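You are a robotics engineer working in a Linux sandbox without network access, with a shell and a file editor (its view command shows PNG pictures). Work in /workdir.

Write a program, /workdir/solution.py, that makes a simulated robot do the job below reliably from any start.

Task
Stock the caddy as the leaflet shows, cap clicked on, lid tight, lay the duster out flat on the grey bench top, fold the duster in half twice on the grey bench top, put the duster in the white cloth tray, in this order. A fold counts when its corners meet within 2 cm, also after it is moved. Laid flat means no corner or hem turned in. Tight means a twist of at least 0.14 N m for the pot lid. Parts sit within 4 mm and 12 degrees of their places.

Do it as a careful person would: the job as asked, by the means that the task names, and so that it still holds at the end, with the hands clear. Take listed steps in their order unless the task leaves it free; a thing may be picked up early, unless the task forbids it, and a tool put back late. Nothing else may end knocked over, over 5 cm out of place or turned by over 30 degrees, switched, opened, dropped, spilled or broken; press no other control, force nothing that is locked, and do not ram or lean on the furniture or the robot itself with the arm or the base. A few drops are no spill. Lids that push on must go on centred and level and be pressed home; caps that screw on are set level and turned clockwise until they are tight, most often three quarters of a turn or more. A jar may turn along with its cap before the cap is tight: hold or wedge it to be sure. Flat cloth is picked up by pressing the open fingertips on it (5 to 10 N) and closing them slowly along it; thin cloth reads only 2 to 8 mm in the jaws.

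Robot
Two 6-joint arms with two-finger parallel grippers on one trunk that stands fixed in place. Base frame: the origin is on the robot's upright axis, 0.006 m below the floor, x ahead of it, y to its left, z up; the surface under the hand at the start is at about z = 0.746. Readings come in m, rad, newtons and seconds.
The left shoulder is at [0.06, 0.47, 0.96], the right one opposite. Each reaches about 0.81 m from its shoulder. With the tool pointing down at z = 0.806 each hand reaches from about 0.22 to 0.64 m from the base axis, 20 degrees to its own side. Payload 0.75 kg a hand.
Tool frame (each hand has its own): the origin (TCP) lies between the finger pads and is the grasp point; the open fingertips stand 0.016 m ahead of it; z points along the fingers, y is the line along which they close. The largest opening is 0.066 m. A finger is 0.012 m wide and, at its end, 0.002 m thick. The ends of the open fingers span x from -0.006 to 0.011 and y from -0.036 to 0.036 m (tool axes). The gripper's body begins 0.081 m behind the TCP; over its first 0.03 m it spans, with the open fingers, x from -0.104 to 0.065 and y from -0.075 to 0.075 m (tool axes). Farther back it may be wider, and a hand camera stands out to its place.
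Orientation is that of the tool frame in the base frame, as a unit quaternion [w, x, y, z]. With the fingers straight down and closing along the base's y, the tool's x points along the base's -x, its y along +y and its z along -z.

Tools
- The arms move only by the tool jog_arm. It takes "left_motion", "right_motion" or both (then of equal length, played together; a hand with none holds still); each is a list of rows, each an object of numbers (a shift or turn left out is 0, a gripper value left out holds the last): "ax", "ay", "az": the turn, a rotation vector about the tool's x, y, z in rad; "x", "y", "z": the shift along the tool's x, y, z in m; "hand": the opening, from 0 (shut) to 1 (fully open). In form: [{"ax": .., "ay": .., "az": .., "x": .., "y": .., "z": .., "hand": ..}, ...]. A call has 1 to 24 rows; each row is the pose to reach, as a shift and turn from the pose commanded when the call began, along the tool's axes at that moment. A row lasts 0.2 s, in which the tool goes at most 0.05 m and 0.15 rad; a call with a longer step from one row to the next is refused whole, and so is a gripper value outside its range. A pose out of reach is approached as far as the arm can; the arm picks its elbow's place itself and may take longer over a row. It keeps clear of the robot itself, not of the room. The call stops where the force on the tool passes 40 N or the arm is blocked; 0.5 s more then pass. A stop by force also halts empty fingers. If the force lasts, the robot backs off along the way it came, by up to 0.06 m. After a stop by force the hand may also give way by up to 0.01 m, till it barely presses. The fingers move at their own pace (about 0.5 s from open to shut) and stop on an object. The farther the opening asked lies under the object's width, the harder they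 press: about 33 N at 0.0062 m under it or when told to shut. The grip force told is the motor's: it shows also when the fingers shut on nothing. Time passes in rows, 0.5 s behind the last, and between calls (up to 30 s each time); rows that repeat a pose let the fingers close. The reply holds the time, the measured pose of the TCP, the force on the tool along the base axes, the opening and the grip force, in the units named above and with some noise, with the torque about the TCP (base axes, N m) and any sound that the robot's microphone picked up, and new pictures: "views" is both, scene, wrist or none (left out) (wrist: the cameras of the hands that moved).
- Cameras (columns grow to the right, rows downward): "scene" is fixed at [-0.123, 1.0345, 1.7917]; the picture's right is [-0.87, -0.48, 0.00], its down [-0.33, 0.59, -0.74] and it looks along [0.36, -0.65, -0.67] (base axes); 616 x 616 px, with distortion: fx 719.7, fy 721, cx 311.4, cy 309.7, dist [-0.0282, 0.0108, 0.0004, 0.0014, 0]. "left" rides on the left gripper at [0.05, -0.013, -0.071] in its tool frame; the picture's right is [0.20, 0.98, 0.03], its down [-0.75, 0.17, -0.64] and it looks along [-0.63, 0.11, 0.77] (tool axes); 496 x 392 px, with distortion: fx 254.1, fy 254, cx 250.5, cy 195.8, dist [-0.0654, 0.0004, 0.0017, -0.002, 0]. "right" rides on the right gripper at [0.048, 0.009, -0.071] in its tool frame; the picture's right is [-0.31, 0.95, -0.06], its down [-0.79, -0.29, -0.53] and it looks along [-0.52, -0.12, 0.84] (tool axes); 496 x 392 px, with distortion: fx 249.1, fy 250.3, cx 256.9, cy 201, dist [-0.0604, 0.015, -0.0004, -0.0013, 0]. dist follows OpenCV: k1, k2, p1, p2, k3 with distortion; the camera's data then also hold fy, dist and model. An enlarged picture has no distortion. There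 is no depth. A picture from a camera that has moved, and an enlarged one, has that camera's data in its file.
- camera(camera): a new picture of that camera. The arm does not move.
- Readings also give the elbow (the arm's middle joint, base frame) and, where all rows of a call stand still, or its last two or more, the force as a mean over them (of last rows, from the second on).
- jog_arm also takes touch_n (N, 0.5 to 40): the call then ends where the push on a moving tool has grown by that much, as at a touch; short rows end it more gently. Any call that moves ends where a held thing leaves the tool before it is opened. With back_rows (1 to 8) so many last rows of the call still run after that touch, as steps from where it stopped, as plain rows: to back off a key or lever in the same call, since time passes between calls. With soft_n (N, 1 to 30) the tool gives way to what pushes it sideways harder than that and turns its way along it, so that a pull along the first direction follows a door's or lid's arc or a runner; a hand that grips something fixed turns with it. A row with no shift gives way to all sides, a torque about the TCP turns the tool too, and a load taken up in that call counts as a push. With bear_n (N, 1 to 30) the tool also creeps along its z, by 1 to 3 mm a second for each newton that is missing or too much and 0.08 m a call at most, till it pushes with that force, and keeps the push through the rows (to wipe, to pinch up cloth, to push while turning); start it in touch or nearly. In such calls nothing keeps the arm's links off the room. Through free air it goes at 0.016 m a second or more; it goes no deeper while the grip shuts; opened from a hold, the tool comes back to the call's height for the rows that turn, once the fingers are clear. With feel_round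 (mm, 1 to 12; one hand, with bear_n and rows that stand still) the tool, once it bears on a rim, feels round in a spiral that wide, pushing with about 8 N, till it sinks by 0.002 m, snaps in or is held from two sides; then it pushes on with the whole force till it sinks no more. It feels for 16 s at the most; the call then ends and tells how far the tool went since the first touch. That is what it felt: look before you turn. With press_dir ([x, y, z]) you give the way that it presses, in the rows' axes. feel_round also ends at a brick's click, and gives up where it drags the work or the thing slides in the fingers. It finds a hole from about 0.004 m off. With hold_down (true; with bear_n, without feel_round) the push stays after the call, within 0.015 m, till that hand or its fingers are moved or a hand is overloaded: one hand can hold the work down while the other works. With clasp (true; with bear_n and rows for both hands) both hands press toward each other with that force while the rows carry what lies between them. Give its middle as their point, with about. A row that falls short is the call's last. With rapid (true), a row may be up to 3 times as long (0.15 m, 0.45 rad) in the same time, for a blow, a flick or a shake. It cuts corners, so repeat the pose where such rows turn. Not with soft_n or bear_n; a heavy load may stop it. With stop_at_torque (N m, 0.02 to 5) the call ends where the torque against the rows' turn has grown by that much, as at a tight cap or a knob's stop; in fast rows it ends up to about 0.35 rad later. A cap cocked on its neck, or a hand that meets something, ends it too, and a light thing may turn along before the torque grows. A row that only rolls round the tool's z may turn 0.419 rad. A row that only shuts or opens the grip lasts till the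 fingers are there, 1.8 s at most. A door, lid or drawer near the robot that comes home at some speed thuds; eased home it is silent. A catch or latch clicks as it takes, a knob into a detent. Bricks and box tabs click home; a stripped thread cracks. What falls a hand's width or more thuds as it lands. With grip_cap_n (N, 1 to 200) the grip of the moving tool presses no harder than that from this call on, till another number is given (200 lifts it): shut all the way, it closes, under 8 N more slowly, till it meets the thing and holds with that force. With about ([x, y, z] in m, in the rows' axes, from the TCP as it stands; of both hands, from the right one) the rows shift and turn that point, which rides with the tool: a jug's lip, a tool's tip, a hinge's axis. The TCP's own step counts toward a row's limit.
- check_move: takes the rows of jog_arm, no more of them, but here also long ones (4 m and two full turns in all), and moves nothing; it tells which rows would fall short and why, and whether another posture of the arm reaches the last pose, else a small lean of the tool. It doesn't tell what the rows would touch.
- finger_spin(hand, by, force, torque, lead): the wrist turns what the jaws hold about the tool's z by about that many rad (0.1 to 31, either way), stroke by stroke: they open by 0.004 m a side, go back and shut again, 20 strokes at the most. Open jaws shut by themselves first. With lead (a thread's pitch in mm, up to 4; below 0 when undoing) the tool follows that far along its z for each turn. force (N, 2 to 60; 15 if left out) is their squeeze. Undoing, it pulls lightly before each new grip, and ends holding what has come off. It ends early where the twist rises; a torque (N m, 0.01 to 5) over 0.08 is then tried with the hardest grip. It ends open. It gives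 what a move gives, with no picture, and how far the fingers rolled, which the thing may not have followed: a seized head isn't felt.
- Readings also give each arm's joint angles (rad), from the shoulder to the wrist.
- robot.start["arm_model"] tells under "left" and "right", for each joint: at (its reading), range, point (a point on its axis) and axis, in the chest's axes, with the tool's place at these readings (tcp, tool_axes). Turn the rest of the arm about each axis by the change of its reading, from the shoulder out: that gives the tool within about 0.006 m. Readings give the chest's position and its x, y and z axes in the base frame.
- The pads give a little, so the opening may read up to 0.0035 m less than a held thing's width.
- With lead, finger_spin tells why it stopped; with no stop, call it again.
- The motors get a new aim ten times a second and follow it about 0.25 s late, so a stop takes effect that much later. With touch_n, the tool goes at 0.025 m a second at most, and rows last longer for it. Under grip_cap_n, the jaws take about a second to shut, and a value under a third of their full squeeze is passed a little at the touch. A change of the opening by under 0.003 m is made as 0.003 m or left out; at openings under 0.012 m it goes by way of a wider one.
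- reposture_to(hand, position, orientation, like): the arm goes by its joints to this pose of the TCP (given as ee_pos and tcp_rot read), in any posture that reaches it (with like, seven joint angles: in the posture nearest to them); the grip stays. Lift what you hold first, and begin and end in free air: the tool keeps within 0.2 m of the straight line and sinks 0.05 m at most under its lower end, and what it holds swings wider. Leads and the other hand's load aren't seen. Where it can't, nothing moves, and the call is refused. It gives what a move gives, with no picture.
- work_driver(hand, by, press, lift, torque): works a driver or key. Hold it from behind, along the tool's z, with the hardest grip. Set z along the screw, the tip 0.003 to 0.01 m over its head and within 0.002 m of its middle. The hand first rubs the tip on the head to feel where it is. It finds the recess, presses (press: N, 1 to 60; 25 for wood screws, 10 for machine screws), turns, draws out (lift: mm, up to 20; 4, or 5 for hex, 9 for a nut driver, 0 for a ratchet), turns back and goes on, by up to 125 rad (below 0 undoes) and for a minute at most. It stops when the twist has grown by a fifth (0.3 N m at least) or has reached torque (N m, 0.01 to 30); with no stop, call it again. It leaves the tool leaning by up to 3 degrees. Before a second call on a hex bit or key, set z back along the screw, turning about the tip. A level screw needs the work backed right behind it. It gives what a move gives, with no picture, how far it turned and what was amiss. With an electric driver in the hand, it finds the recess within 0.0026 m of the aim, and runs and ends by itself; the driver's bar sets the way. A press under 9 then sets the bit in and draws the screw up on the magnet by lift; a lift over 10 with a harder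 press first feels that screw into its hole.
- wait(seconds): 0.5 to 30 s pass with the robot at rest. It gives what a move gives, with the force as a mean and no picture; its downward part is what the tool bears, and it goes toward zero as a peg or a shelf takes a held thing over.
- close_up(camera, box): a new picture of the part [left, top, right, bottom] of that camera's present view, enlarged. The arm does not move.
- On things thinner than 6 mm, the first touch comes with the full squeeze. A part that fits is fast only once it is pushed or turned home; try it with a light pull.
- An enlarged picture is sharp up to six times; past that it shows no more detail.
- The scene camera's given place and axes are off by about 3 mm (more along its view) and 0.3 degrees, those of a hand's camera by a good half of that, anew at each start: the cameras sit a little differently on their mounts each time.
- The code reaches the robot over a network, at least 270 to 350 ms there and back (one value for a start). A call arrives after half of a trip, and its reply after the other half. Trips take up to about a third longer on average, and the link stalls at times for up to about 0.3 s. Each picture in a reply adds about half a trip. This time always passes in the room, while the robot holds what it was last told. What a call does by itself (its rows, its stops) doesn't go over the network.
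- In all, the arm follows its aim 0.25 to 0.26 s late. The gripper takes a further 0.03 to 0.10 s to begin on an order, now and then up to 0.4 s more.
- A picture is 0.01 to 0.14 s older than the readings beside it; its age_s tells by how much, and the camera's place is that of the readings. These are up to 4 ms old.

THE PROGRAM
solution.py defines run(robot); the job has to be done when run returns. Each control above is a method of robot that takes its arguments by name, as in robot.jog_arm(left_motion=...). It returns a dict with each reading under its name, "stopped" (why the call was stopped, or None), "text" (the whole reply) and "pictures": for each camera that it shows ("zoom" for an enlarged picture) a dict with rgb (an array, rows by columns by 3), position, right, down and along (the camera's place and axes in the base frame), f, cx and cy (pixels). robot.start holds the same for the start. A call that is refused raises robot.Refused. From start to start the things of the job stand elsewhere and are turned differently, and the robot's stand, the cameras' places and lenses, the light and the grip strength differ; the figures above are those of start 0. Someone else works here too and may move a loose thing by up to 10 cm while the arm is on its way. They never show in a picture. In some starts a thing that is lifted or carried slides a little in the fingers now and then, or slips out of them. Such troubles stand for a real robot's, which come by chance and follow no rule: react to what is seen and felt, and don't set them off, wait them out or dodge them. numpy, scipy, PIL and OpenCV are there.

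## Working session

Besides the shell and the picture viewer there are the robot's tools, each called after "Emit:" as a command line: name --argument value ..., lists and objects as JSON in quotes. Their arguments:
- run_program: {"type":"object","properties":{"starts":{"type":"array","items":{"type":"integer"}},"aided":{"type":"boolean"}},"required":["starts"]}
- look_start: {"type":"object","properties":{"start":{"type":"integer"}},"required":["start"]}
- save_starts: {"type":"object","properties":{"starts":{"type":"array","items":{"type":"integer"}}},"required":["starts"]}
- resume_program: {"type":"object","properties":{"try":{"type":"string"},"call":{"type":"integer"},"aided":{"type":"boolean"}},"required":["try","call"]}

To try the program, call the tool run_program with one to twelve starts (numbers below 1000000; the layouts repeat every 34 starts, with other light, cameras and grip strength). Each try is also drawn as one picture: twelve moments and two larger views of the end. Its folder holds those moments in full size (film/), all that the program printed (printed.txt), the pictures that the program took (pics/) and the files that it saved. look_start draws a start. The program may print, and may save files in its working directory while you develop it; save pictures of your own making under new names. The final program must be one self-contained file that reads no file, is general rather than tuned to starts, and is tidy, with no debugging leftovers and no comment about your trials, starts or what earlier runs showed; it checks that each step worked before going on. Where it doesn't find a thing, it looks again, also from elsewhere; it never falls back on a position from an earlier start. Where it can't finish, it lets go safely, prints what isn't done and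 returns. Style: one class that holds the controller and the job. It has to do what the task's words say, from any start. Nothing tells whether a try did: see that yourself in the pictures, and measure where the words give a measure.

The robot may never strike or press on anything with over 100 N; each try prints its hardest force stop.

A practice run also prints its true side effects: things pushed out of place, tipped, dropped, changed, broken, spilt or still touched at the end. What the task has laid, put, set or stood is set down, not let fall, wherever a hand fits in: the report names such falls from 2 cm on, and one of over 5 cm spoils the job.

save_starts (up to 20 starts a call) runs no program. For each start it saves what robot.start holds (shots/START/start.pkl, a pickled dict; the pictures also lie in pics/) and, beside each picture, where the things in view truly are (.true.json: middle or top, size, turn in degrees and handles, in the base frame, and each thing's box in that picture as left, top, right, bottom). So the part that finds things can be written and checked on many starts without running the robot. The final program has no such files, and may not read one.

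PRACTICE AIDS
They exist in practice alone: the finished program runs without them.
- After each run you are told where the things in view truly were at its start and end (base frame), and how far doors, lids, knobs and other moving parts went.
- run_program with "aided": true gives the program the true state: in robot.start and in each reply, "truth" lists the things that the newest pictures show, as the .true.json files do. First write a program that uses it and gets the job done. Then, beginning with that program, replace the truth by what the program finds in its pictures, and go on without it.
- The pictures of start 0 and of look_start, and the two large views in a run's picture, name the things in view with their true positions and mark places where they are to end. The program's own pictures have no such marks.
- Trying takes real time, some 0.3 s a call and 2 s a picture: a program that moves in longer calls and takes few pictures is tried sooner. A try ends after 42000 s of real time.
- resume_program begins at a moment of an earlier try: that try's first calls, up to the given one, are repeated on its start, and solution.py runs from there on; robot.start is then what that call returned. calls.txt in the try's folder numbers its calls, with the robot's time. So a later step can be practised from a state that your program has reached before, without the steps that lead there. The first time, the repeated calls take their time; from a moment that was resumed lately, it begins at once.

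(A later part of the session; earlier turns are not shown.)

```bash
cd /workdir && export PYTHONPATH=$PYTHONPATH:. && cat > tmp/e.py <<'EOF'
from dev.ed import *
sub('70_cloth.py','''            V['f'] = lambda tool: spares_bars(tool) / max(V.get('k', 60), 1e-9)  #D
            return V.get('k', 60) * min(''','''            return 60 * min(''')
sub('70_cloth.py','''shift + TOW_LAG * unit(shift)), 0.01, touching=True)''','''shift + TOW_LAG * unit(shift)), 0.006, touching=True)''')
put('60_stock.py','bar_in_hole','''
    def cross_views(self):
        """Two views of the stocked caddy, from the scene camera and from a hand that looks across that; both are set by the caddy."""
        points = np.vstack([self.caddy_corners(margin=0.02), self.caddy_corners(margin=0.02) + 0.09 * UP])
        middles = np.array([self.seat(name, height)[:3, 3] for name in BARS for height in (0.05, 0.075, 0.1)])

        def merit(option):
            rays = carry(self.tool(*option), self.mount[option[0]][:3, 3]) - middles
            spots = (middles + np.arange(0.025, 0.15, 0.005)[:, None, None] * unit(rays)).reshape(-1, 3)
            gaps = np.reshape([distance_to(name, self.place[name], spots) for name in self.seated], (-1, len(middles))).min(0)
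            across = np.cross(unit(rays), unit(flat(self.scene_frame[:3, 3] - middles)))[:, 2]
            return np.mean(np.abs(across) * (gaps > 0.004) - 0.8 * length(rays))

        self.park(points)
        first = self.look("scene", points)
        self.track_caddy(first)
        seen = inverse(self.place["caddy"]) @ first["frame"]
        options = [(hand, q) for hand in HANDS for q in self.calibration_postures(hand, 7)]
        if not options:
            return [first]
        hand, q = max(options, key=merit)
        self.travel(hand, q, OPENING)
        second = self.look(hand, points)
        self.track_caddy(second)
        first["frame"][:] = self.place["caddy"] @ seen
        return [first, second]

    def bar_in_hole(self, name, views):
        """The pose of a bar that may lean in its hole."""
        outline, pivot = self.seated_outline(name), 0.012 * UP
        guesses = np.array([self.seat(name) @ hinge(turn(tilt * heading(way)) @ about_z(way), pivot)
                            for tilt in (0.1, 0.19, 0.26, 0.33)[:2 + 2 * (name == "stone")] for way in np.arange(0, 2 * np.pi, 0.035 / tilt)])
        scores = np.array([sum(agreement(view, outline, guess[None], 0.003)[0] for view in views) for guess in guesses])
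        fits = [polish(views, outline, guess, [0.02, 0.02, 0.4, 0.001, 0.001, 0.001], pivot)
                for guess in (self.seat(name), *guesses[np.argsort(-scores)[:3]])]
        fits = [(score - np.mean([self.see_through(view, frame) for view in views]) - 0.2 * np.arccos(frame[2, 2]), frame)
                for score, frame in fits]
        self.note('bar in hole', name, [(round(float(s), 2), round(np.degrees(np.arccos(f[2, 2])))) for s, f in fits], (self.true(name) or {}).get('tilt'))  #D
        return max(fits, key=lambda fit: fit[0])[1]

    def stand_up(self, name, frame):
        """Close the jaws loosely on the top of a bar that leans in its hole, so that they stand it up."""
        there, home = (carry(bar, (HEIGHT[name] - 0.016) * UP) for bar in (frame, self.seat(name)))
        far, way = length(flat(there - home)), bearing(there - home)
        width, inward = min(far + 0.034, OPENING), -(far / 2 + 0.006) * heading(way)
        spot = flat(home) + there * UP + (far / 2 + 0.005) * heading(way)
        options = [(merit + (hand == self.stocker) - abs(askew), hand, path) for hand in HANDS for askew in (0.0, -0.3, 0.3, -0.6, 0.6)
                   for merit, path in self.stances(hand, spot, heading(way + askew), [pose(np.eye(3), inward)], width)]
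        self.note('stand up', name, far, way, len(options))  #D
        if not options:
            return
        _, hand, path = max(options, key=lambda option: option[0])
        start, end = (tips @ pose(np.eye(3), -TIPS) for tips in path)
        self.travel(hand, self.posture(hand, shifted(start, 0.06 * UP)), width)
        self.track_caddy(self.look(hand, self.caddy_corners()))
        start, end = (shifted(tool, flat(self.seat(name)[:3, 3] - home)) for tool in (start, end))
        self.approach(hand, start, (0.022, 0.008, 0.0))
        widths = np.arange(2 * RADIUS[name] + 0.003, width, 0.0035)[::-1]
        path = [self.posture(hand, between(start, end, part)) for part in np.minimum(np.linspace(0, 1.3, len(widths) + 1)[1:], 1)]
        self.follow({hand: path}, {hand: widths}, touching=True)
        self.note('   stood', hand, (self.tool(hand) - end)[:3, 3] * 1000, self.width(hand), self.now[hand + '_grasp_force']); self.snap('stand', home, (.07, .07, .02))  #D
        self.set_jaws(hand, 0.03)
        self.slide(hand, shifted(end, 0.06 * UP), 0.012)

    def right_bars(self):
        """Stand up the bars that have come to lean in their holes; gives those that still do."""
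        for left in range(3, -1, -1):
            views = self.cross_views()
            frames = {name: self.bar_in_hole(name, views) for name in BARS}
            for view in views: self.draw(view, [self.seated_outline(name) for name in BARS], list(frames.values()), 'lean')  #D
            leaning = {name: inverse(self.seat(name)) @ frame for name, frame in frames.items() if frame[2, 2] < np.cos(0.085)}
            if not leaning or not left:
                return list(leaning)
            for name, lean in leaning.items():
                self.stand_up(name, self.seat(name) @ lean)
''')
sub('60_stock.py','''        first["frame"][:] = self.place["caddy"] @ seen
        return [first, second]''','''        frame = self.place["caddy"] @ seen
        return [dict(first, frame=frame, eye=frame[:3, 3]), second]''')
put('70_cloth.py','tow_toward','''
    def tow_toward(self, astray, room=0.03):
        """Tow the caddy to where it is least astray, if that is much better than where it stands; gives whether it was towed."""
        tows = sorted((tow for tow in self.tows(room) if astray(self.towed(*tow)) < astray(self.place["caddy"]) - 0.02),
                      key=lambda tow: astray(self.towed(*tow)))
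        tow = next(((*tow, *towing) for tow in tows[:20] for towing in [self.towing(*tow)] if towing), None)
        if tow:
            self.tow_caddy(*tow)
        return bool(tow)
''')
put('70_cloth.py','clear_site','''
    def clear_site(self):
        """Choose where the duster is to be spread, and draw the caddy aside while it is in the way."""
        self.park(self.caddy_corners())
        self.find_tray()
        for left in range(3, -1, -1):
            self.right_bars()
            tow = self.choose_site(self.tows() if left else ())
            if not tow:
                return
            self.tow_caddy(*tow)
''')
put('70_cloth.py','return_caddy','''
    def return_caddy(self):
        """Draw the caddy back to where it stood before it was towed, and see that its bars still stand upright."""
        def astray(caddy):
            return length(self.caddy_corners(caddy) - self.caddy_corners(self.caddy_home)).mean()

        self.refind_caddy()
        for left in range(3, -1, -1):
            leaning = self.right_bars()
            if not (left and self.tow_toward(astray, 0.019)):
                break
        if leaning:
            raise RuntimeError(f"the {leaning[0]} leans in its hole")
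''')
EOF
python tmp/e.py; cat > tmp/z1.py <<'EOF'
STATE='/workdir/runs/147_start139/state_424_site.pkl'
def topple(j,name,way,far):
    h='left';home=carry(j.seat(name),(HEIGHT[name]-.014)*UP)
    o=j.stances(h,home,heading(way),[pose(np.eye(3),far*heading(way))],0.026) 
    if not o:
        p=j.place.pop(name);o=j.stances(h,home,heading(way),[pose(np.eye(3),far*heading(way))],0.026);j.place[name]=p
    if not o: return j.note('no topple',name)
    a,b=(t@pose(np.eye(3),-TIPS) for t in o[0][1])
    j.travel(h,j.posture(h,shifted(a,.06*UP)),.026);j.approach(h,a,(.02,0));j.slide(h,b,.005);j.set_jaws(h,.05);j.slide(h,shifted(b,.06*UP))
def experiment(j):
    j.note('RESULT',j.right_bars())
    y=bearing(j.place['caddy'][:,0])
    for ways in ((-1.57,-1.57,-1.57),(0.3,2.8,-0.6),(-2.4,0.5,2.6)):
        for n,w,f in zip(BARS,ways,(.018,.02,.024)): topple(j,n,y+w,f)
        j.note('RESULT',j.right_bars())
    j.return_caddy()
EOF
python build.py tmp/z1.py
```

```text
UNKNOWN in_tool
unused: {'work'} set()
```

Emit:
resume_program --try "147_start139" --call 424 --aided true

```text
start 139: the program ran to its end; ended at 1278 s after 240 calls; force stops 0; side effects: none; picture: runs/148_start139/film.png
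truly, at the start (base frame, m): care caddy middle [0.56, 0.248, 0.757], turned -86.0 degrees; spray can middle [0.459, 0.28, 0.792], turned -164.0 degrees; grease pot middle [0.317, 0.144, 0.768], turned 140.0 degrees; oil bottle middle [0.421, 0.415, 0.792], turned -47.0 degrees; wire brush middle [0.373, -0.386, 0.761], turned 16.0 degrees; brass rod middle [0.33, -0.399, 0.76], turned 158.0 degrees; polishing stone middle [0.287, -0.408, 0.754], turned -22.0 degrees; can cap middle [0.299, 0.298, 0.755], turned -24.0 degrees; pot lid middle [0.598, 0.078, 0.748], turned -112.0 degrees; duster middle [0.517, -0.079, 0.76], its own corners [[0.454, -0.006, 0.743], [0.416, -0.115, 0.743], [0.597, -0.098, 0.743], [0.584, 0.037, 0.743]], 30% lying open; white cloth tray top [0.659, -0.365, 0.746], turned -108.0 degrees; tool rest middle [0.355, -0.406, 0.748], turned -22.0 degrees; cloth tray middle [0.659, -0.365, 0.754], turned -108.0 degrees
truly, at the end (base frame, m): care caddy middle [0.591, 0.253, 0.757], turned -97.0 degrees; spray can middle [0.617, 0.314, 0.799], turned -171.0 degrees; grease pot middle [0.601, 0.192, 0.775], turned -35.0 degrees; oil bottle middle [0.609, 0.256, 0.799], turned -124.0 degrees; wire brush middle [0.57, 0.32, 0.805], turned 126.0 degrees; brass rod middle [0.561, 0.263, 0.804], turned 48.0 degrees; polishing stone middle [0.555, 0.197, 0.799], turned 165.0 degrees; can cap middle [0.617, 0.314, 0.843], turned -20.0 degrees; pot lid middle [0.601, 0.192, 0.799], turned 73.0 degrees; duster middle [0.517, -0.079, 0.76], its own corners [[0.454, -0.006, 0.743], [0.416, -0.115, 0.743], [0.597, -0.098, 0.743], [0.584, 0.037, 0.743]], 30% lying open; grey bench top top [0.573, -0.073, 0.742], turned -91.0 degrees; white cloth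 tray top [0.659, -0.365, 0.746], turned -108.0 degrees; tool rest middle [0.364, -0.403, 0.748], turned -21.0 degrees; cloth tray middle [0.659, -0.365, 0.754], turned -108.0 degrees
```

```bash
cd /workdir; grep -v "track\|search_caddy\|SNAP" runs/148_start139/notes.txt | cut -c1-200; ls runs/148_start139 | grep lean
```

```text
[427 808.7] bar in hole brush [(0.73, 1), (0.65, 2), (0.67, 2), (0.69, 2)] 0
[427 808.7] bar in hole rod [(0.61, 0), (0.75, 7), (0.77, 7), (0.76, 8)] 173
[427 808.7] bar in hole stone [(0.12, 1), (0.52, 18), (0.53, 18), (0.52, 18)] 19
[427 808.7] stand up rod 0.01 1.019 66
[433 822.7]    stood left [-0.48  0.37 -3.78] 0.0149 0.0
[436 827.0] stand up stone 0.0227 1.6401 32
[442 838.0]    stood left [-0.31  0.27  0.49] 0.0153 0.2
[449 849.8] bar in hole brush [(0.74, 0), (0.68, 2), (0.65, 3), (0.66, 2)] 0
[449 849.8] bar in hole rod [(0.8, 0), (0.77, 2), (0.79, 1), (0.51, 10)] 180
[449 849.8] bar in hole stone [(0.06, 2), (0.51, 18), (0.51, 19), (0.52, 18)] 19
[449 849.8] stand up stone 0.023 1.8337 42
[455 865.2]    stood left [2.47 1.2  0.4 ] 0.0151 0.1
[462 879.6] bar in hole brush [(0.74, 0), (0.71, 1), (0.62, 3), (0.65, 3)] 0
[462 879.6] bar in hole rod [(0.81, 0), (0.78, 1), (0.79, 1), (0.72, 2)] 180
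[462 879.6] bar in hole stone [(0.09, 2), (0.53, 19), (0.53, 20), (0.5, 19)] 20
[462 879.6] stand up stone 0.0244 1.2824 28
[468 894.9]    stood left [-0.55 -0.46 -3.43] 0.0148 0.3
[475 906.9] bar in hole brush [(0.73, 0), (0.66, 2), (0.6, 2), (0.66, 2)] 0
[475 906.9] bar in hole rod [(0.81, 0), (0.78, 1), (0.78, 1), (0.79, 1)] 180
[475 906.9] bar in hole stone [(0.6, 1), (0.55, 3), (0.53, 3), (0.59, 2)] 0
[475 906.9] RESULT []
[497 952.1] bar in hole brush [(0.4, 4), (0.68, 9), (0.66, 9), (0.65, 8)] 8
[497 952.1] bar in hole rod [(0.54, 2), (0.74, 10), (0.74, 10), (0.74, 10)] 169
[497 952.1] bar in hole stone [(0.02, 1), (0.53, 20), (0.51, 20), (0.5, 20)] 19
[497 952.1] stand up brush 0.012 -2.8743 66
[503 966.5]    stood left [ 1.19  2.07 -0.58] 0.0169 0.1
[506 970.6] stand up rod 0.0149 -3.0197 105
[512 981.6]    stood left [0.98 1.57 1.51] 0.0151 0.1
[515 985.7] stand up stone 0.0224 -2.9249 84
[521 997.3]    stood left [ 0.2  -0.22 -0.15] 0.0155 0.0
[528 1009.9] bar in hole brush [(0.73, 0), (0.67, 1), (0.57, 4), (0.63, 2)] 0
[528 1009.9] bar in hole rod [(0.81, 1), (0.78, 2), (0.54, 10), (0.77, 2)] 180
[528 1009.9] bar in hole stone [(0.58, 1), (0.53, 3), (0.53, 3), (0.53, 3)] 0
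[528 1009.9] RESULT []
[550 1057.5] bar in hole brush [(0.46, 4), (0.7, 7), (0.7, 7), (0.69, 8)] 7
[550 1057.5] bar in hole rod [(0.68, 1), (0.78, 8), (0.78, 7), (0.78, 7)] 173
[550 1057.5] bar in hole stone [(0.09, 2), (0.55, 19), (0.57, 18), (0.54, 19)] 19
[550 1057.5] stand up brush 0.0102 -1.3662 79
[556 1072.5]    stood left [-1.82  1.3  -3.52] 0.0175 0.1
[559 1076.9] stand up rod 0.0106 0.9761 64
[565 1088.8]    stood left [-0.65 -1.28 -3.05] 0.0155 0.0
[568 1093.1] stand up stone 0.0225 -1.3197 73
[574 1104.7]    stood left [-0.67  1.05 -2.85] 0.0146 0.1
[581 1116.9] bar in hole brush [(0.73, 0), (0.67, 1), (0.67, 2), (0.72, 1)] 0
[581 1116.9] bar in hole rod [(0.81, 0), (0.77, 2), (0.79, 1), (0.49, 10)] 180
[581 1116.9] bar in hole stone [(0.54, 2), (0.54, 4), (0.54, 4), (0.55, 4)] 0
[581 1116.9] RESULT []
[603 1164.3] bar in hole brush [(0.36, 2), (0.67, 9), (0.52, 9), (0.7, 8)] 8
[603 1164.3] bar in hole rod [(0.6, 1), (0.78, 8), (0.78, 8), (0.78, 8)] 172
[603 1164.3] bar in hole stone [(0.09, 2), (0.52, 19), (0.5, 19), (0.53, 18)] 19
[603 1164.3] stand up brush 0.0117 2.4602 80
[609 1178.5]    stood left [-1.86  0.84  0.49] 0.0175 0.1
[612 1182.6] stand up rod 0.0113 -0.7479 104
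[618 1193.4]    stood left [ 0.66  1.19 -2.52] 0.0146 0.1
[621 1197.7] stand up stone 0.0225 1.5776 30
[627 1211.3]    stood left [2.58 0.83 2.82] 0.0148 0.1
[634 1223.0] bar in hole brush [(0.74, 0), (0.61, 2), (0.57, 4), (0.62, 2)] 0
[634 1223.0] bar in hole rod [(0.82, 0), (0.74, 2), (0.77, 1), (0.78, 1)] 180
[634 1223.0] bar in hole stone [(0.59, 0), (0.51, 3), (0.51, 3), (0.57, 1)] 0
[634 1223.0] RESULT []
[644 1239.2] bar in hole brush [(0.73, 0), (0.67, 2), (0.69, 2), (0.6, 2)] 0
[644 1239.2] bar in hole rod [(0.78, 0), (0.63, 5), (0.71, 2), (0.76, 1)] 180
[644 1239.2] bar in hole stone [(0.58, 1), (0.52, 3), (0.52, 2), (0.57, 2)] 0
[649 1253.2] closed left lid 0.0454
[651 1260.5] towed lid [-0.03 -0.13  0.  ] [ 7.62  4.3  -0.56] [-8.4 10.1  3.4]
[661 1268.0]    now [0.59 0.25 0.74] [('can', 0.799, 0, -171.0), ('oil', 0.799, 0, -124.0), ('cap', 0.843, 0, -20.0), ('lid', 0.799, 0, 73.0), ('pot', 0.775, 0, -35.0), ('caddy', 0.757, 0, -97.0)]
[664 1277.4] bar in hole brush [(0.74, 0), (0.66, 2), (0.68, 2), (0.66, 2)] 0
[664 1277.4] bar in hole rod [(0.81, 0), (0.79, 1), (0.79, 1), (0.59, 11)] 180
[664 1277.4] bar in hole stone [(0.63, 1), (0.59, 1), (0.59, 2), (0.55, 2)] 0
fit_427_005_lean.jpg
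fit_427_006_lean.jpg
fit_449_007_lean.jpg
fit_449_008_lean.jpg
fit_462_009_lean.jpg
fit_462_010_lean.jpg
fit_475_011_lean.jpg
fit_475_012_lean.jpg
fit_497_013_lean.jpg
fit_497_014_lean.jpg
fit_528_015_lean.jpg
fit_528_016_lean.jpg
fit_550_017_lean.jpg
fit_550_018_lean.jpg
fit_581_019_lean.jpg
fit_581_020_lean.jpg
fit_603_021_lean.jpg
fit_603_022_lean.jpg
fit_634_023_lean.jpg
fit_634_024_lean.jpg
fit_644_025_lean.jpg
fit_644_026_lean.jpg
fit_664_027_lean.jpg
fit_664_028_lean.jpg
```

```bash
cd /workdir && export PYTHONPATH=$PYTHONPATH:. && cat > tmp/e.py <<'EOF'
from dev.ed import *
sub('60_stock.py','''-(far / 2 + 0.006) * heading(way)''','''-(0.63 * far + 0.006) * heading(way)''')
EOF
python tmp/e.py; n=$(grep -n "def take_aim" src/70_cloth.py | cut -d: -f1); sed -n "$((n+13)),$((n+370))p" src/70_cloth.py
```

```text
    def touch_down(self, stances, width, height=0.016):
        self.sweep([self.raised(stances, height)], 0.025, dict.fromkeys(stances, width), False)
        self.sweep([self.raised(stances, 0.002)], 0.008)

    def gather(self, stances, width, force, outward=None):
        """Shut the fingertips along the cloth: from both sides, or from outward to a finger that stays."""
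        widths = np.r_[width, np.linspace(width, 0, 8)]
        self.stroke(stances, widths, force, outward)
        if max(map(self.width, stances)) > 0.012:
            self.press([stances] * 2, 0.0, force)
        self.press([self.raised(stances, 0.004)] * 2, 0.0, 0.0)
        for hand in stances: self.note('pinch', hand, width, force, self.width(hand), self.force(hand), (self.tips(hand) - stances[hand])[:3, 3] * 1000, stances[hand][:2, 3] * 1000, 'lean', np.arccos(-stances[hand][2, 2]))  #D

    def pinch(self, stances, width, force, outward):
        """Take hold of flat cloth; a hand that gets too little tries again, harder and with its inner finger farther in.

        Gives the stances in which the hands end, and the widest opening that it took.
        """
        empty = stances
        for more, firm in ((0.0, 0.00205), (1.5, 0.00195), (3.0, 0.0)):
            self.touch_down(self.raised(empty, 0.0, outward, width / 2), width)
            self.gather(empty, width, force + more, outward)
            stances = {**stances, **empty}
            empty = {hand: tips for hand, tips in empty.items() if not firm < self.width(hand) < 0.02}
            if not (empty and firm):
                break
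            self.stroke(empty, np.linspace(0, width, 5), 2.0, outward)
            wider = min(0.011, OPENING - width)
            empty = self.raised(empty, 0.0, {hand: way + unit(way) for hand, way in outward.items()}, -0.55 * wider)
            width += wider
        self.check_hold(stances)
        return stances, width

    def rub(self, stances, frame, goal, width, force):
        """Draw and turn the fingertips, and the cloth under them, along the bench as a frame goes to a goal."""
        step = six_of(inverse(frame) @ goal)
        parts = np.r_[0, 0, self.eased(max(length(step[3:]) / 0.014, length(step[:3]) / 0.09))]
        self.touch_down(stances, width)
        self.press([{hand: between(frame, goal, part) @ inverse(frame) @ tips for hand, tips in stances.items()}
                    for part in parts], width, force)
        self.sweep([self.raised({hand: self.tips(hand) for hand in stances}, 0.07)], touching=False)

    def room_round(self, rim, spare=0.012):
        """How much room a rim has from the other things, and from the bench's margin if it may pass that by so much."""
        return min(self.bench_margin(rim).min() + spare,
                   *(distance_to(name, place, rim).min() for name, place in self.place.items() if name != "duster"))

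    def shift_duster(self, rim, frame, end):
        """Slide and turn the duster with both hands on a frame's x axis, as that goes to an end; tells whether they could."""
        moves, way = [between(frame, end, part) @ inverse(frame) for part in (0.5, 1.0)], np.sign(frame[1, 0] + end[1, 0]) * EX
        for apart in (0.11, 0.09):
            pair = self.pair_up({hand: self.stances(hand, carry(frame, -apart * SENSE[hand] * way), ANY_WAY, moves) for hand in HANDS})
            if pair and ring_depth(rim, np.array([tips[:3, 3] for tips in pair[1].values()])).min() > 0.025:
                self.note('SWIVEL', six_of(inverse(frame) @ end)[2], (end - frame)[:2, 3], apart)  #D
                self.take_aim(pair[1], rim)
                self.place["duster"] = end
                self.rub(pair[1], frame, end, 0.03, 3.0)
                return True
        return False

    # ------------------------------------------------------------ spreading

    def site_corner(self, hand, side, inset=0.0):
        """A corner of the site: side is -1 for the near edge and 1 for the far one."""
        return carry(self.site, (DUSTER_SIZE / 2 - inset) * [side, -SENSE[hand], 0])

    def loose_side(self):
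        """The side of the site where the duster has been stretched least."""
        return -self.hem[2] if self.hem else -1

    def draw_corner(self, rim, jobs, pinned=False):
        """Of some jobs, each a point of the rim and a goal, do the longest: slide that corner of the duster there.

        If it is to be pinned, the other hand holds its far end down meanwhile.
        """
        options = []
        for share, (index, goal), hand in itertools.product((1.0, 0.6, 0.3), jobs, HANDS):
            if share < 1 and any(length(option[3]) > 0.04 for option in options):
                break
            inward = unit(rim[index - 15] + rim[(index + 15) % len(rim)] - 2 * rim[index])
            spot = rim[index] + 0.014 * inward
            move = share * (goal - spot)
            options += [(merit + 10 * length(move) + (length(move) > 0.04) - 0.5 * abs(path[0][:3, 1] @ inward), hand, path[0], move)
                        for merit, path in self.stances(hand, spot, ANY_WAY, [pose(np.eye(3), part * move) for part in (0.5, 1.0)])]
        if not options:
            raise RuntimeError("the duster is out of reach")
        _, hand, tips, move = max(options, key=lambda option: option[0] - pinned * 0.4 * np.sign(SENSE[option[1]] * option[3][1]))
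        self.note('PULL', hand, tips[:2, 3], move[:2], pinned)  #D
        self.pulls += 1
        self.take_aim({hand: tips}, rim)
        self.place["duster"] = shifted(self.place["duster"], move / 2)
        end = rim[(rim @ move).argmin()]
        pair = pinned and SENSE[hand] * move[1] < 0 and self.pair_up({hand: [(0.0, [tips])], OTHER[hand]: self.stances(
            OTHER[hand], end + 0.02 * unit(rim.mean(0) - end), ANY_WAY)})
        if pair:
            pin = {OTHER[hand]: pair[1][OTHER[hand]]}
            self.hover_over(self.raised(pair[1], 0.07), 0.012)
            self.touch_down(pair[1], 0.012)
            self.press([pin] * 3, 0.012, 7.0)
        self.rub({hand: tips}, tips, shifted(tips, move), 0.012, 3.0)
        if pair:
            self.sweep([self.raised(pin, 0.07)], touching=False)

    def pull_out(self, rim):
        """Draw an end of a heap's loose side toward its corner of the site, and farther if the heap has not opened."""
        inset = 0.035 - 0.02 * np.clip(self.pulls - 1, 0, 2) * EY
        side = self.loose_side() * (-1) ** (self.pulls // 4)
        self.draw_corner(rim, [((rim @ self.site[:3, :3] @ [side, -0.6 * SENSE[hand], 0]).argmax(), self.site_corner(hand, side, inset))
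                               for hand in HANDS], self.pulls > 2 and ring_area(rim) < 0.6 * DUSTER_AREA)

    @staticmethod
    def corner_hold(hand, tips, outward, way, hanging, twist=0.0):
        """The orientation of a hand that has pinched a corner along its diagonal, as the duster lies (0) or hangs (1).

        The hem leads along a way.  A twist above zero tightens the hem, one below zero the duster's side.
        """
        aside = -SENSE[hand] * np.sign(way[0]) * np.cross(UP, way)
        diagonal = unit((1 - twist) * way + (1 + twist) * aside)
        return (turn((hanging * np.pi / 2 + max(twist, 0.0)) * np.cross(way, UP))
                @ turn(hanging * np.pi / 2 * np.cross(UP, diagonal)) @ swing(outward, diagonal) @ tips[:3, :3])

    def hems(self, rim):
        """Pairs of corners that may end a hem, each behind its score, the likeliest first.

        A heap is best taken by its near side, and a duster that has been spread by its best hem, if it can be
        the one that hung lowest.  The more pulls have been in vain, the less is asked of a pair, and chance
        keeps a vain choice from lasting.
        """
        options, spread = [], 1.0 if self.hangs else ramp(ring_area(rim) / DUSTER_AREA, 0.62, 0.8)
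        vain, widths = max(self.pulls - (1 if self.hangs else 3), 0), DUSTER_SIZE[:2]
        for first, second in itertools.permutations(rim_corners(rim), 2):
            apart, inward = length(second[0] - first[0]), unit(np.cross(UP, second[0] - first[0]))
            ahead = inward @ self.site[:3, 0]
            beyond = -((rim - first[0]) @ inward).min()
            bent = length(np.linspace(first[0], second[0], 20)[:, None] - rim).min(1).mean()
            as_hem = (first[3] + second[3] + 1.5 * np.exp(-((apart + 0.005 - widths) / 0.022) ** 2).max() - 60 * bent
                      - 0.8 * self.repeats * (ahead * self.loose_side() > 0.7)
                      - 0.25 * ahead * self.loose_side() + 0.3 * (1 if apart > 0.31 else min(ahead, 0))
                      + self.random.normal(0, min(0.08 * self.hangs, 0.6)))
            score = spread * as_hem + (1 - spread) * (2 * ahead + 1.5 * ramp(apart, 0.22, 0.27) - 1) - 25 * beyond
            if (widths.min() - 0.045 - 0.03 * min(vain, 3) < apart < 0.37 + 0.05 * vain and beyond < 0.06 + 0.02 * vain
                    and score > 0.9 - 0.2 * self.pulls - vain):
                options.append((score, first, second))
                self.note('hem', score, first[0][:2], first[3], second[0][:2], second[3])  #D
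        return sorted(options, key=lambda option: -option[0])

    def hem_grips(self, rim, first, second):
        """How to take a hem by its corners: stances, the ways to the tips and the side of the site for it; or None."""
        inward, options, outward = unit(np.cross(UP, second[0] - first[0])), {}, {}
        side, apart = 1 if inward @ self.site[:3, 0] < -0.5 else -1, length(first[0] - second[0])
        for hand, (tip, *edges, square) in zip(HANDS[::-side], [(first[0], first[2], first[1], first[3]), second]):
            for hem, flank in [(unit(first[0] + second[0] - 2 * tip), inward), edges][int(square >= 0.4):]:
                outward[hand] = -unit(hem + flank)
                spots = tip + 0.002 * (hem - flank) - np.outer(np.arange(0.0255, 0.052, 0.0028), outward[hand])
                depths = np.minimum(ring_depth(rim, spots), ring_depth(rim, spots - 0.02 * outward[hand])).clip(max=0.012)
                if depths.max() > 0.008:
                    break
            spot = spots[depths.argmax()] - 0.0325 * outward[hand]
            goal = carry(self.hem_line(side, DUSTER_SIZE[int(apart < 0.31)]), [-0.015 * side, -SENSE[hand] * (apart / 2 - 0.03), 0])
            options[hand] = self.stances(hand, spot, outward[hand], [pose(np.eye(3), 0.03 * outward[hand])] + [
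                shifted(hinge(self.corner_hold(hand, np.eye(4), outward[hand], side * self.site[:3, 0], hanging), spot),
                        goal - spot + hanging * 0.2 * (UP - side * self.site[:3, 0])) for hanging in (1, 0)])
        pair = self.pair_up(options)
        self.note('grips', side, first[0][:2], second[0][:2], [len(s) for s in options.values()], bool(pair))  #D
        return pair and (pair[1], outward, side)

    def bring_near(self, rim, corners):
        """Slide and turn the duster as little as it takes to have a hem well in reach; tells whether there was a way."""
        def in_reach(move):
            return self.hem_grips(carry(move, rim), *((carry(move, tip), *(edges @ move[:3, :3].T), square) for tip, *edges, square in corners))

        frame = self.frame_of(rim, EY)
        steps = itertools.product(np.arange(-3, 4) * 0.3, np.arange(-2, 3) * 0.035, np.arange(-3, 4) * 0.04)
        for yaw, x, y in sorted(steps, key=lambda step: length(np.multiply(step, (0.16, 1, 1)))):
            end = shifted(frame @ pose(about_z(yaw), 0), (x, y, 0))
            moves = [between(frame, end, part) @ inverse(frame) for part in (0.8, 1.0)]
            if self.room_round(carry(moves[1], rim[::8])) > 0.008 and all(map(in_reach, moves)) and self.shift_duster(rim, frame, end):
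                self.pulls += 1
                return True
        return False

    def reach_hem(self, rim):
        """How to take the best hem, or one that is nearly as good; or None, after a move that brings one into reach or sight."""
        hems = self.hems(rim)[:3]
        score, grips = next(((score, grips) for score, *corners in hems for grips in [self.hem_grips(rim, *corners)] if grips), (-np.inf, None))
        if hems and score < hems[0][0] - 0.4 and self.pulls < 2 and ring_area(rim) > 0.78 * DUSTER_AREA and self.bring_near(rim, hems[0][1:]):
            return None
        if grips:
            return grips
        for near, far in (sorted((corner[0] for corner in corners), key=lambda tip: tip[0]) for _, *corners in hems):
            if far[0] - near[0] > 0.15 and self.pulls < 2:
                return self.draw_corner(rim, [(length(rim - near).argmin(), near + 0.075 * unit((rim.mean(0) - near) * EY))])
        return self.pull_out(rim)

    def span(self):
        return length(self.tips("left")[:3, 3] - self.tips("right")[:3, 3])

    def hem_poses(self, line, span, back, height, hanging, twist=0.0):
        """The poses of fingertips that hold a hem so far back from a frame's y axis, where it is to lie, and so high."""
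        poses, (stances, outward, side) = {}, self.hem
        for hand in HANDS:
            spot = carry(line, [-side * (HEM_INSET + back), -SENSE[hand] * span / 2, height])
            for part in np.linspace(hanging, 0, 8):
                poses[hand] = pose(self.corner_hold(hand, stances[hand], outward[hand], side * line[:3, 0], part, twist), spot)
                q = self.posture(hand, self.within_reach(hand, poses[hand][:3, :3], spot))
                if (self.clearance(hand, q, 0.0, ("duster", "bench")) > 0.012
                        and carry(self.tool(hand, q), hand_points(0.0))[:, 2].min() > self.level + min(0.015, height - 0.01)):
                    break
            if part < hanging: self.note('   less hanging', hand, back, height, hanging, part)  #D
        return poses

    def hem_line(self, side, depth=DUSTER_SIZE[0]):
        """Where on a side of the site the held hem is to lie when so much cloth hangs from it."""
        spare = (depth - DUSTER_SIZE[0]) / 2
        return self.site @ pose(np.eye(3), [side * (DUSTER_SIZE[0] + spare - 0.024) / 2 - 0.012 + (side > 0) * 1.2 * spare,
                                            np.clip(-self.site[1, 3], -abs(spare), abs(spare)), 0])

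    def hang(self, stances, side):
        """Lift the duster by the corners that the hands have pinched, and stretch the hem; gives the span of the hands."""
        self.snap('pinched', self.place["duster"][:3, 3], (0.3, 0.36, 0.02))  #D
        span, widest = np.clip(self.span() - 0.015, 0.18, 0.27), max(self.span() - 0.01, 0.31)
        reached, line = 0.0, self.hem_line(side)
        self.place["duster"] = self.site
        lifted, aloft = self.raised(stances, 0.08), self.hem_poses(line, span, *ALOFT)
        midway = {hand: pose(between(lifted[hand], aloft[hand], 0.6)[:3, :3], (lifted[hand] + aloft[hand])[:3, 3] / 2) for hand in HANDS}
        apart = (midway["right"] - midway["left"])[:3, 3]
        midway = self.raised(midway, 0.06, {hand: SENSE[hand] * unit(apart) for hand in HANDS}, (span - length(apart)) / 2)
        try:
            self.sweep([lifted, midway, aloft], 0.025)
        except RuntimeError:
            if self.tips("left")[2, 3] < midway["left"][2, 3]:
                self.sweep([lifted, self.raised(stances, 0.01)])
            raise
        while span < widest and self.span() > max(reached + 0.0108, span - 0.0075):
            self.check_hold(HANDS)
            span, reached = min(span + 0.015, widest), self.span()
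            self.sweep([self.hem_poses(line, span, *ALOFT)])
            self.note('   span', span, self.span(), self.force('left'), self.force('right'))  #D
        self.snap('hanging', self.site[:3, 3], (0.2, 0.4, 0.38))  #D
        self.check_hold(HANDS)
        return self.span()

    def fling(self, line, span, depth, swing_path):
        """Swing the hanging duster, so that its lower hem lands on the far side of the site from a line, its edge leading."""
        rows = [self.hem_poses(line, span, depth - 0.024 + lead, depth + rise, 1, -0.15) for lead, rise in swing_path]
        self.sweep([self.hem_poses(line, span, *ALOFT), rows[0]], 0.02)
        self.follow(self.joint_rows(rows[1:]), touching=True, rapid=True)
        self.snap('flung', self.site[:3, 3], (0.36, 0.4, 0.1))  #D

    def lay_hem(self, line, span, width):
        """Bring the held hem down to a line, its corners trailing outward, and stroke them out by so much."""
        self.sweep([*(self.hem_poses(line, span, *stop) for stop in LAYING),
                    self.hem_poses(line, span - 0.02, 0.005, 0.01, 0, 0.15), self.hem_poses(line, span, 0.0, 0.004, 0)], 0.012)
        self.snap('down', line[:3, 3], (0.3, span + 0.1, 0.02))  #D
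        ends, side = self.hem_poses(line, span, 0.0, 0.0, 0), self.hem[2]
        ways = {hand: unit(side * line[:3, 0] - SENSE[hand] * line[:3, 1]) for hand in HANDS}
        self.stroke(ends, np.r_[0, np.linspace(0, width, 7), width], 3.0, ways)
        self.sweep([self.raised(ends, 0.07, ways, width / 2)], touching=False)

    def shed_duster(self):
        """Part the hands, and lay down what they still hold of the duster, drawing it toward the site's near corners."""
        if self.hand_gap({}) < 0.02:
            way = unit(flat(np.subtract(*(carry(self.tool(hand), -0.1 * UP) for hand in HANDS))))
            self.sweep([{hand: shifted(self.tips(hand), 0.01 * UP - 0.025 * SENSE[hand] * way) for hand in HANDS}])
        holds = {hand: self.tips(hand) for hand in HANDS if self.holds_cloth(hand)}
        if any(tips[2, 3] > self.level + 0.07 for tips in holds.values()):
            stops = [{hand: pose(swing(tips[:3, 2], -UP) @ tips[:3, :3], self.site_corner(hand, side, 0.085) + way)
                      for hand, tips in holds.items()} for side, way in ((1, 0.25 * UP), (-1, 0.015 * UP - 0.04 * EX))]
            for hand in set(HANDS) - set(holds):
                self.go({hand: self.standby(hand)}, {})
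            self.sweep(stops, 0.025)

    def spread(self, rim):
        """Hang the duster by a hem and draw it over the site; a heap with no hem is pulled wider."""
        if self.hangs >= 22:
            raise RuntimeError("the duster does not lie flat")
        grips = self.reach_hem(rim) if self.hangs or self.pulls > 1 else self.pull_out(rim)
        if not grips:
            return
        stances, outward, side = grips
        self.pulls += 1
        stances = self.take_aim(stances, rim)
        same_hem = self.hem and self.hem[2] * sum(outward.values()) @ self.site[:3, 0] > 1
        self.repeats = self.repeats + 1 if same_hem else 0
        self.hem, self.folds, self.hangs, self.pulls = grips, 0, self.hangs + 1, 0
        stances, gathered = self.pinch(stances, 0.04, 4.5, {hand: 1.5 * way for hand, way in outward.items()})
        span = self.hang(stances, side)
        depth = DUSTER_SIZE[int(span < 0.26)]
        line = self.hem_line(side, depth)
        self.note('LAY', depth, self.hangs > 1)  #D
        for swing_path in WHIPS[:self.hangs - 1][::-1] or [SWING]:
            self.fling(line, span, depth, swing_path)
        self.lay_hem(line, span, min(gathered + 0.006, OPENING))

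    # ------------------------------------------------------------ folding

    def lies_square(self, rim, folds):
        """Whether a rim is that of the duster with so many folds, with no side dented or corner blunted beyond its ripples."""
        box, (least, most, dent) = rim_box(rim), FOLDED[folds]
        sides, ripples = length(np.roll(box, -1, 0) - box).reshape(2, 2), 0.0 if folds else 0.004 * ramp(self.hangs, 5, 12)
        return (((least < sides + ripples) & (sides < most)).all()
                and length(even_ring(box)[:, None] - rim).min(1).max() < dent + ripples / 2
                and (folds > 0 or bluntness(rim, box) < 0.0284 + ripples / 2))

    @staticmethod
    def frame_of(rim, way):
        """The middle of an oblong rim, with x along the sides that are nearest to a way."""
        box = rim_box(rim)
        sides = np.roll(box, -1, 0) - box
        along = max(unit(sides - np.roll(sides, 2, 0)), key=lambda side: side @ way)
        return pose(about_z(bearing(along)), box.mean(0))

    def corners_of(self, rim, side):
        """The corners at the near (-1) or far (1) end of an oblong rim, as frames whose x leads away from the robot."""
        axes, box = self.frame_of(rim, EX)[:3, :3], rim_box(rim)
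        return {hand: pose(axes, box[(box @ axes @ [side, -SENSE[hand], 0]).argmax()]) for hand in HANDS}

    def track(self, corners):
        """Where the duster's far corners have got to."""
        area = np.vstack([carry(corner, box_corners((0.24, 0.14, 0))) for corner in corners.values()])
        views, found = [self.look("scene", area), *map(self.look, HANDS)], {}
        for hand, corner in corners.items():
            def pattern(x, y):
                out, far = np.maximum(x, -SENSE[hand] * y), np.maximum(np.abs(x), np.abs(y))
                return -np.clip(out / 0.001, -1, 1) * (np.abs(out) < 0.009) * (far < 0.045)

            grid = level_grid(carry(corner, 0.002 * UP), 0.09, 0.001)
            score, frame = match_pattern(self.cloth_chart(views, grid), grid, pattern, 0.05, bearing(corner[:, 0]) + np.arange(-3, 4) * 0.07,
                                         length(grid - corner[:3, 3]) < 0.04)[0]
            found[hand] = shifted(corner, flat((frame - corner)[:3, 3]) * (score > 0.7))
            self.note('cloth track', hand, score, frame[:2, 3] * 1000, (frame - corner)[:2, 3] * 1000, self.own())  #D
        return found

    def side_hold(self, hand, corner, stop, steeper):
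        """The pose of fingertips at a stop beside a corner, if the hand points down by so much more."""
        (along, inward, height, width, slant, slope, angle), sense = stop, SENSE[hand]
        way = heading(sense * (np.pi / 2 - slant))
        rotation = (about_y(angle) @ turn(0.85 * np.cos(angle) * np.cross(UP, way))
                    @ np.column_stack([sense * np.cross(UP, way), sense * UP, way]))
        rotation = turn((slope + steeper + np.arcsin(rotation[2, 2])) * unit(np.cross(UP, rotation[:, 2]))) @ rotation
        spot = [along, sense * (inward + 0.01 * steeper * ramp(angle, 0, 0.8)), height]
        tips = corner @ pose(rotation, spot) @ pose(np.eye(3), np.sign(np.cos(angle)) * sense * width / 2 * EY)
        overturned = wrap(self.postures({hand: tips})[hand][5] - 2.89)
        return tips @ pose(about_z(-sense * overturned * (0 < overturned < 1.2)), 0)

    def side_room(self, hand, corner, stop):
        """How much room a hand has at a stop beside a corner, and how much steeper it has to be for that."""
        options = []
        for steeper in np.arange(6) * 0.1:
            q = self.postures({hand: self.side_hold(hand, corner, stop, steeper)})[hand]
            options.append((min(self.clearance(hand, q, round(stop[3], 3), ("duster", "bench")), joint_room(q) + 0.12), steeper))
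            if options[-1][0] > 0.009:
                break
        return max(options)

    def side_path(self, corners, stops):
        """The stances of hands that go through some stops beside their corners and keep clear of the other things."""
```

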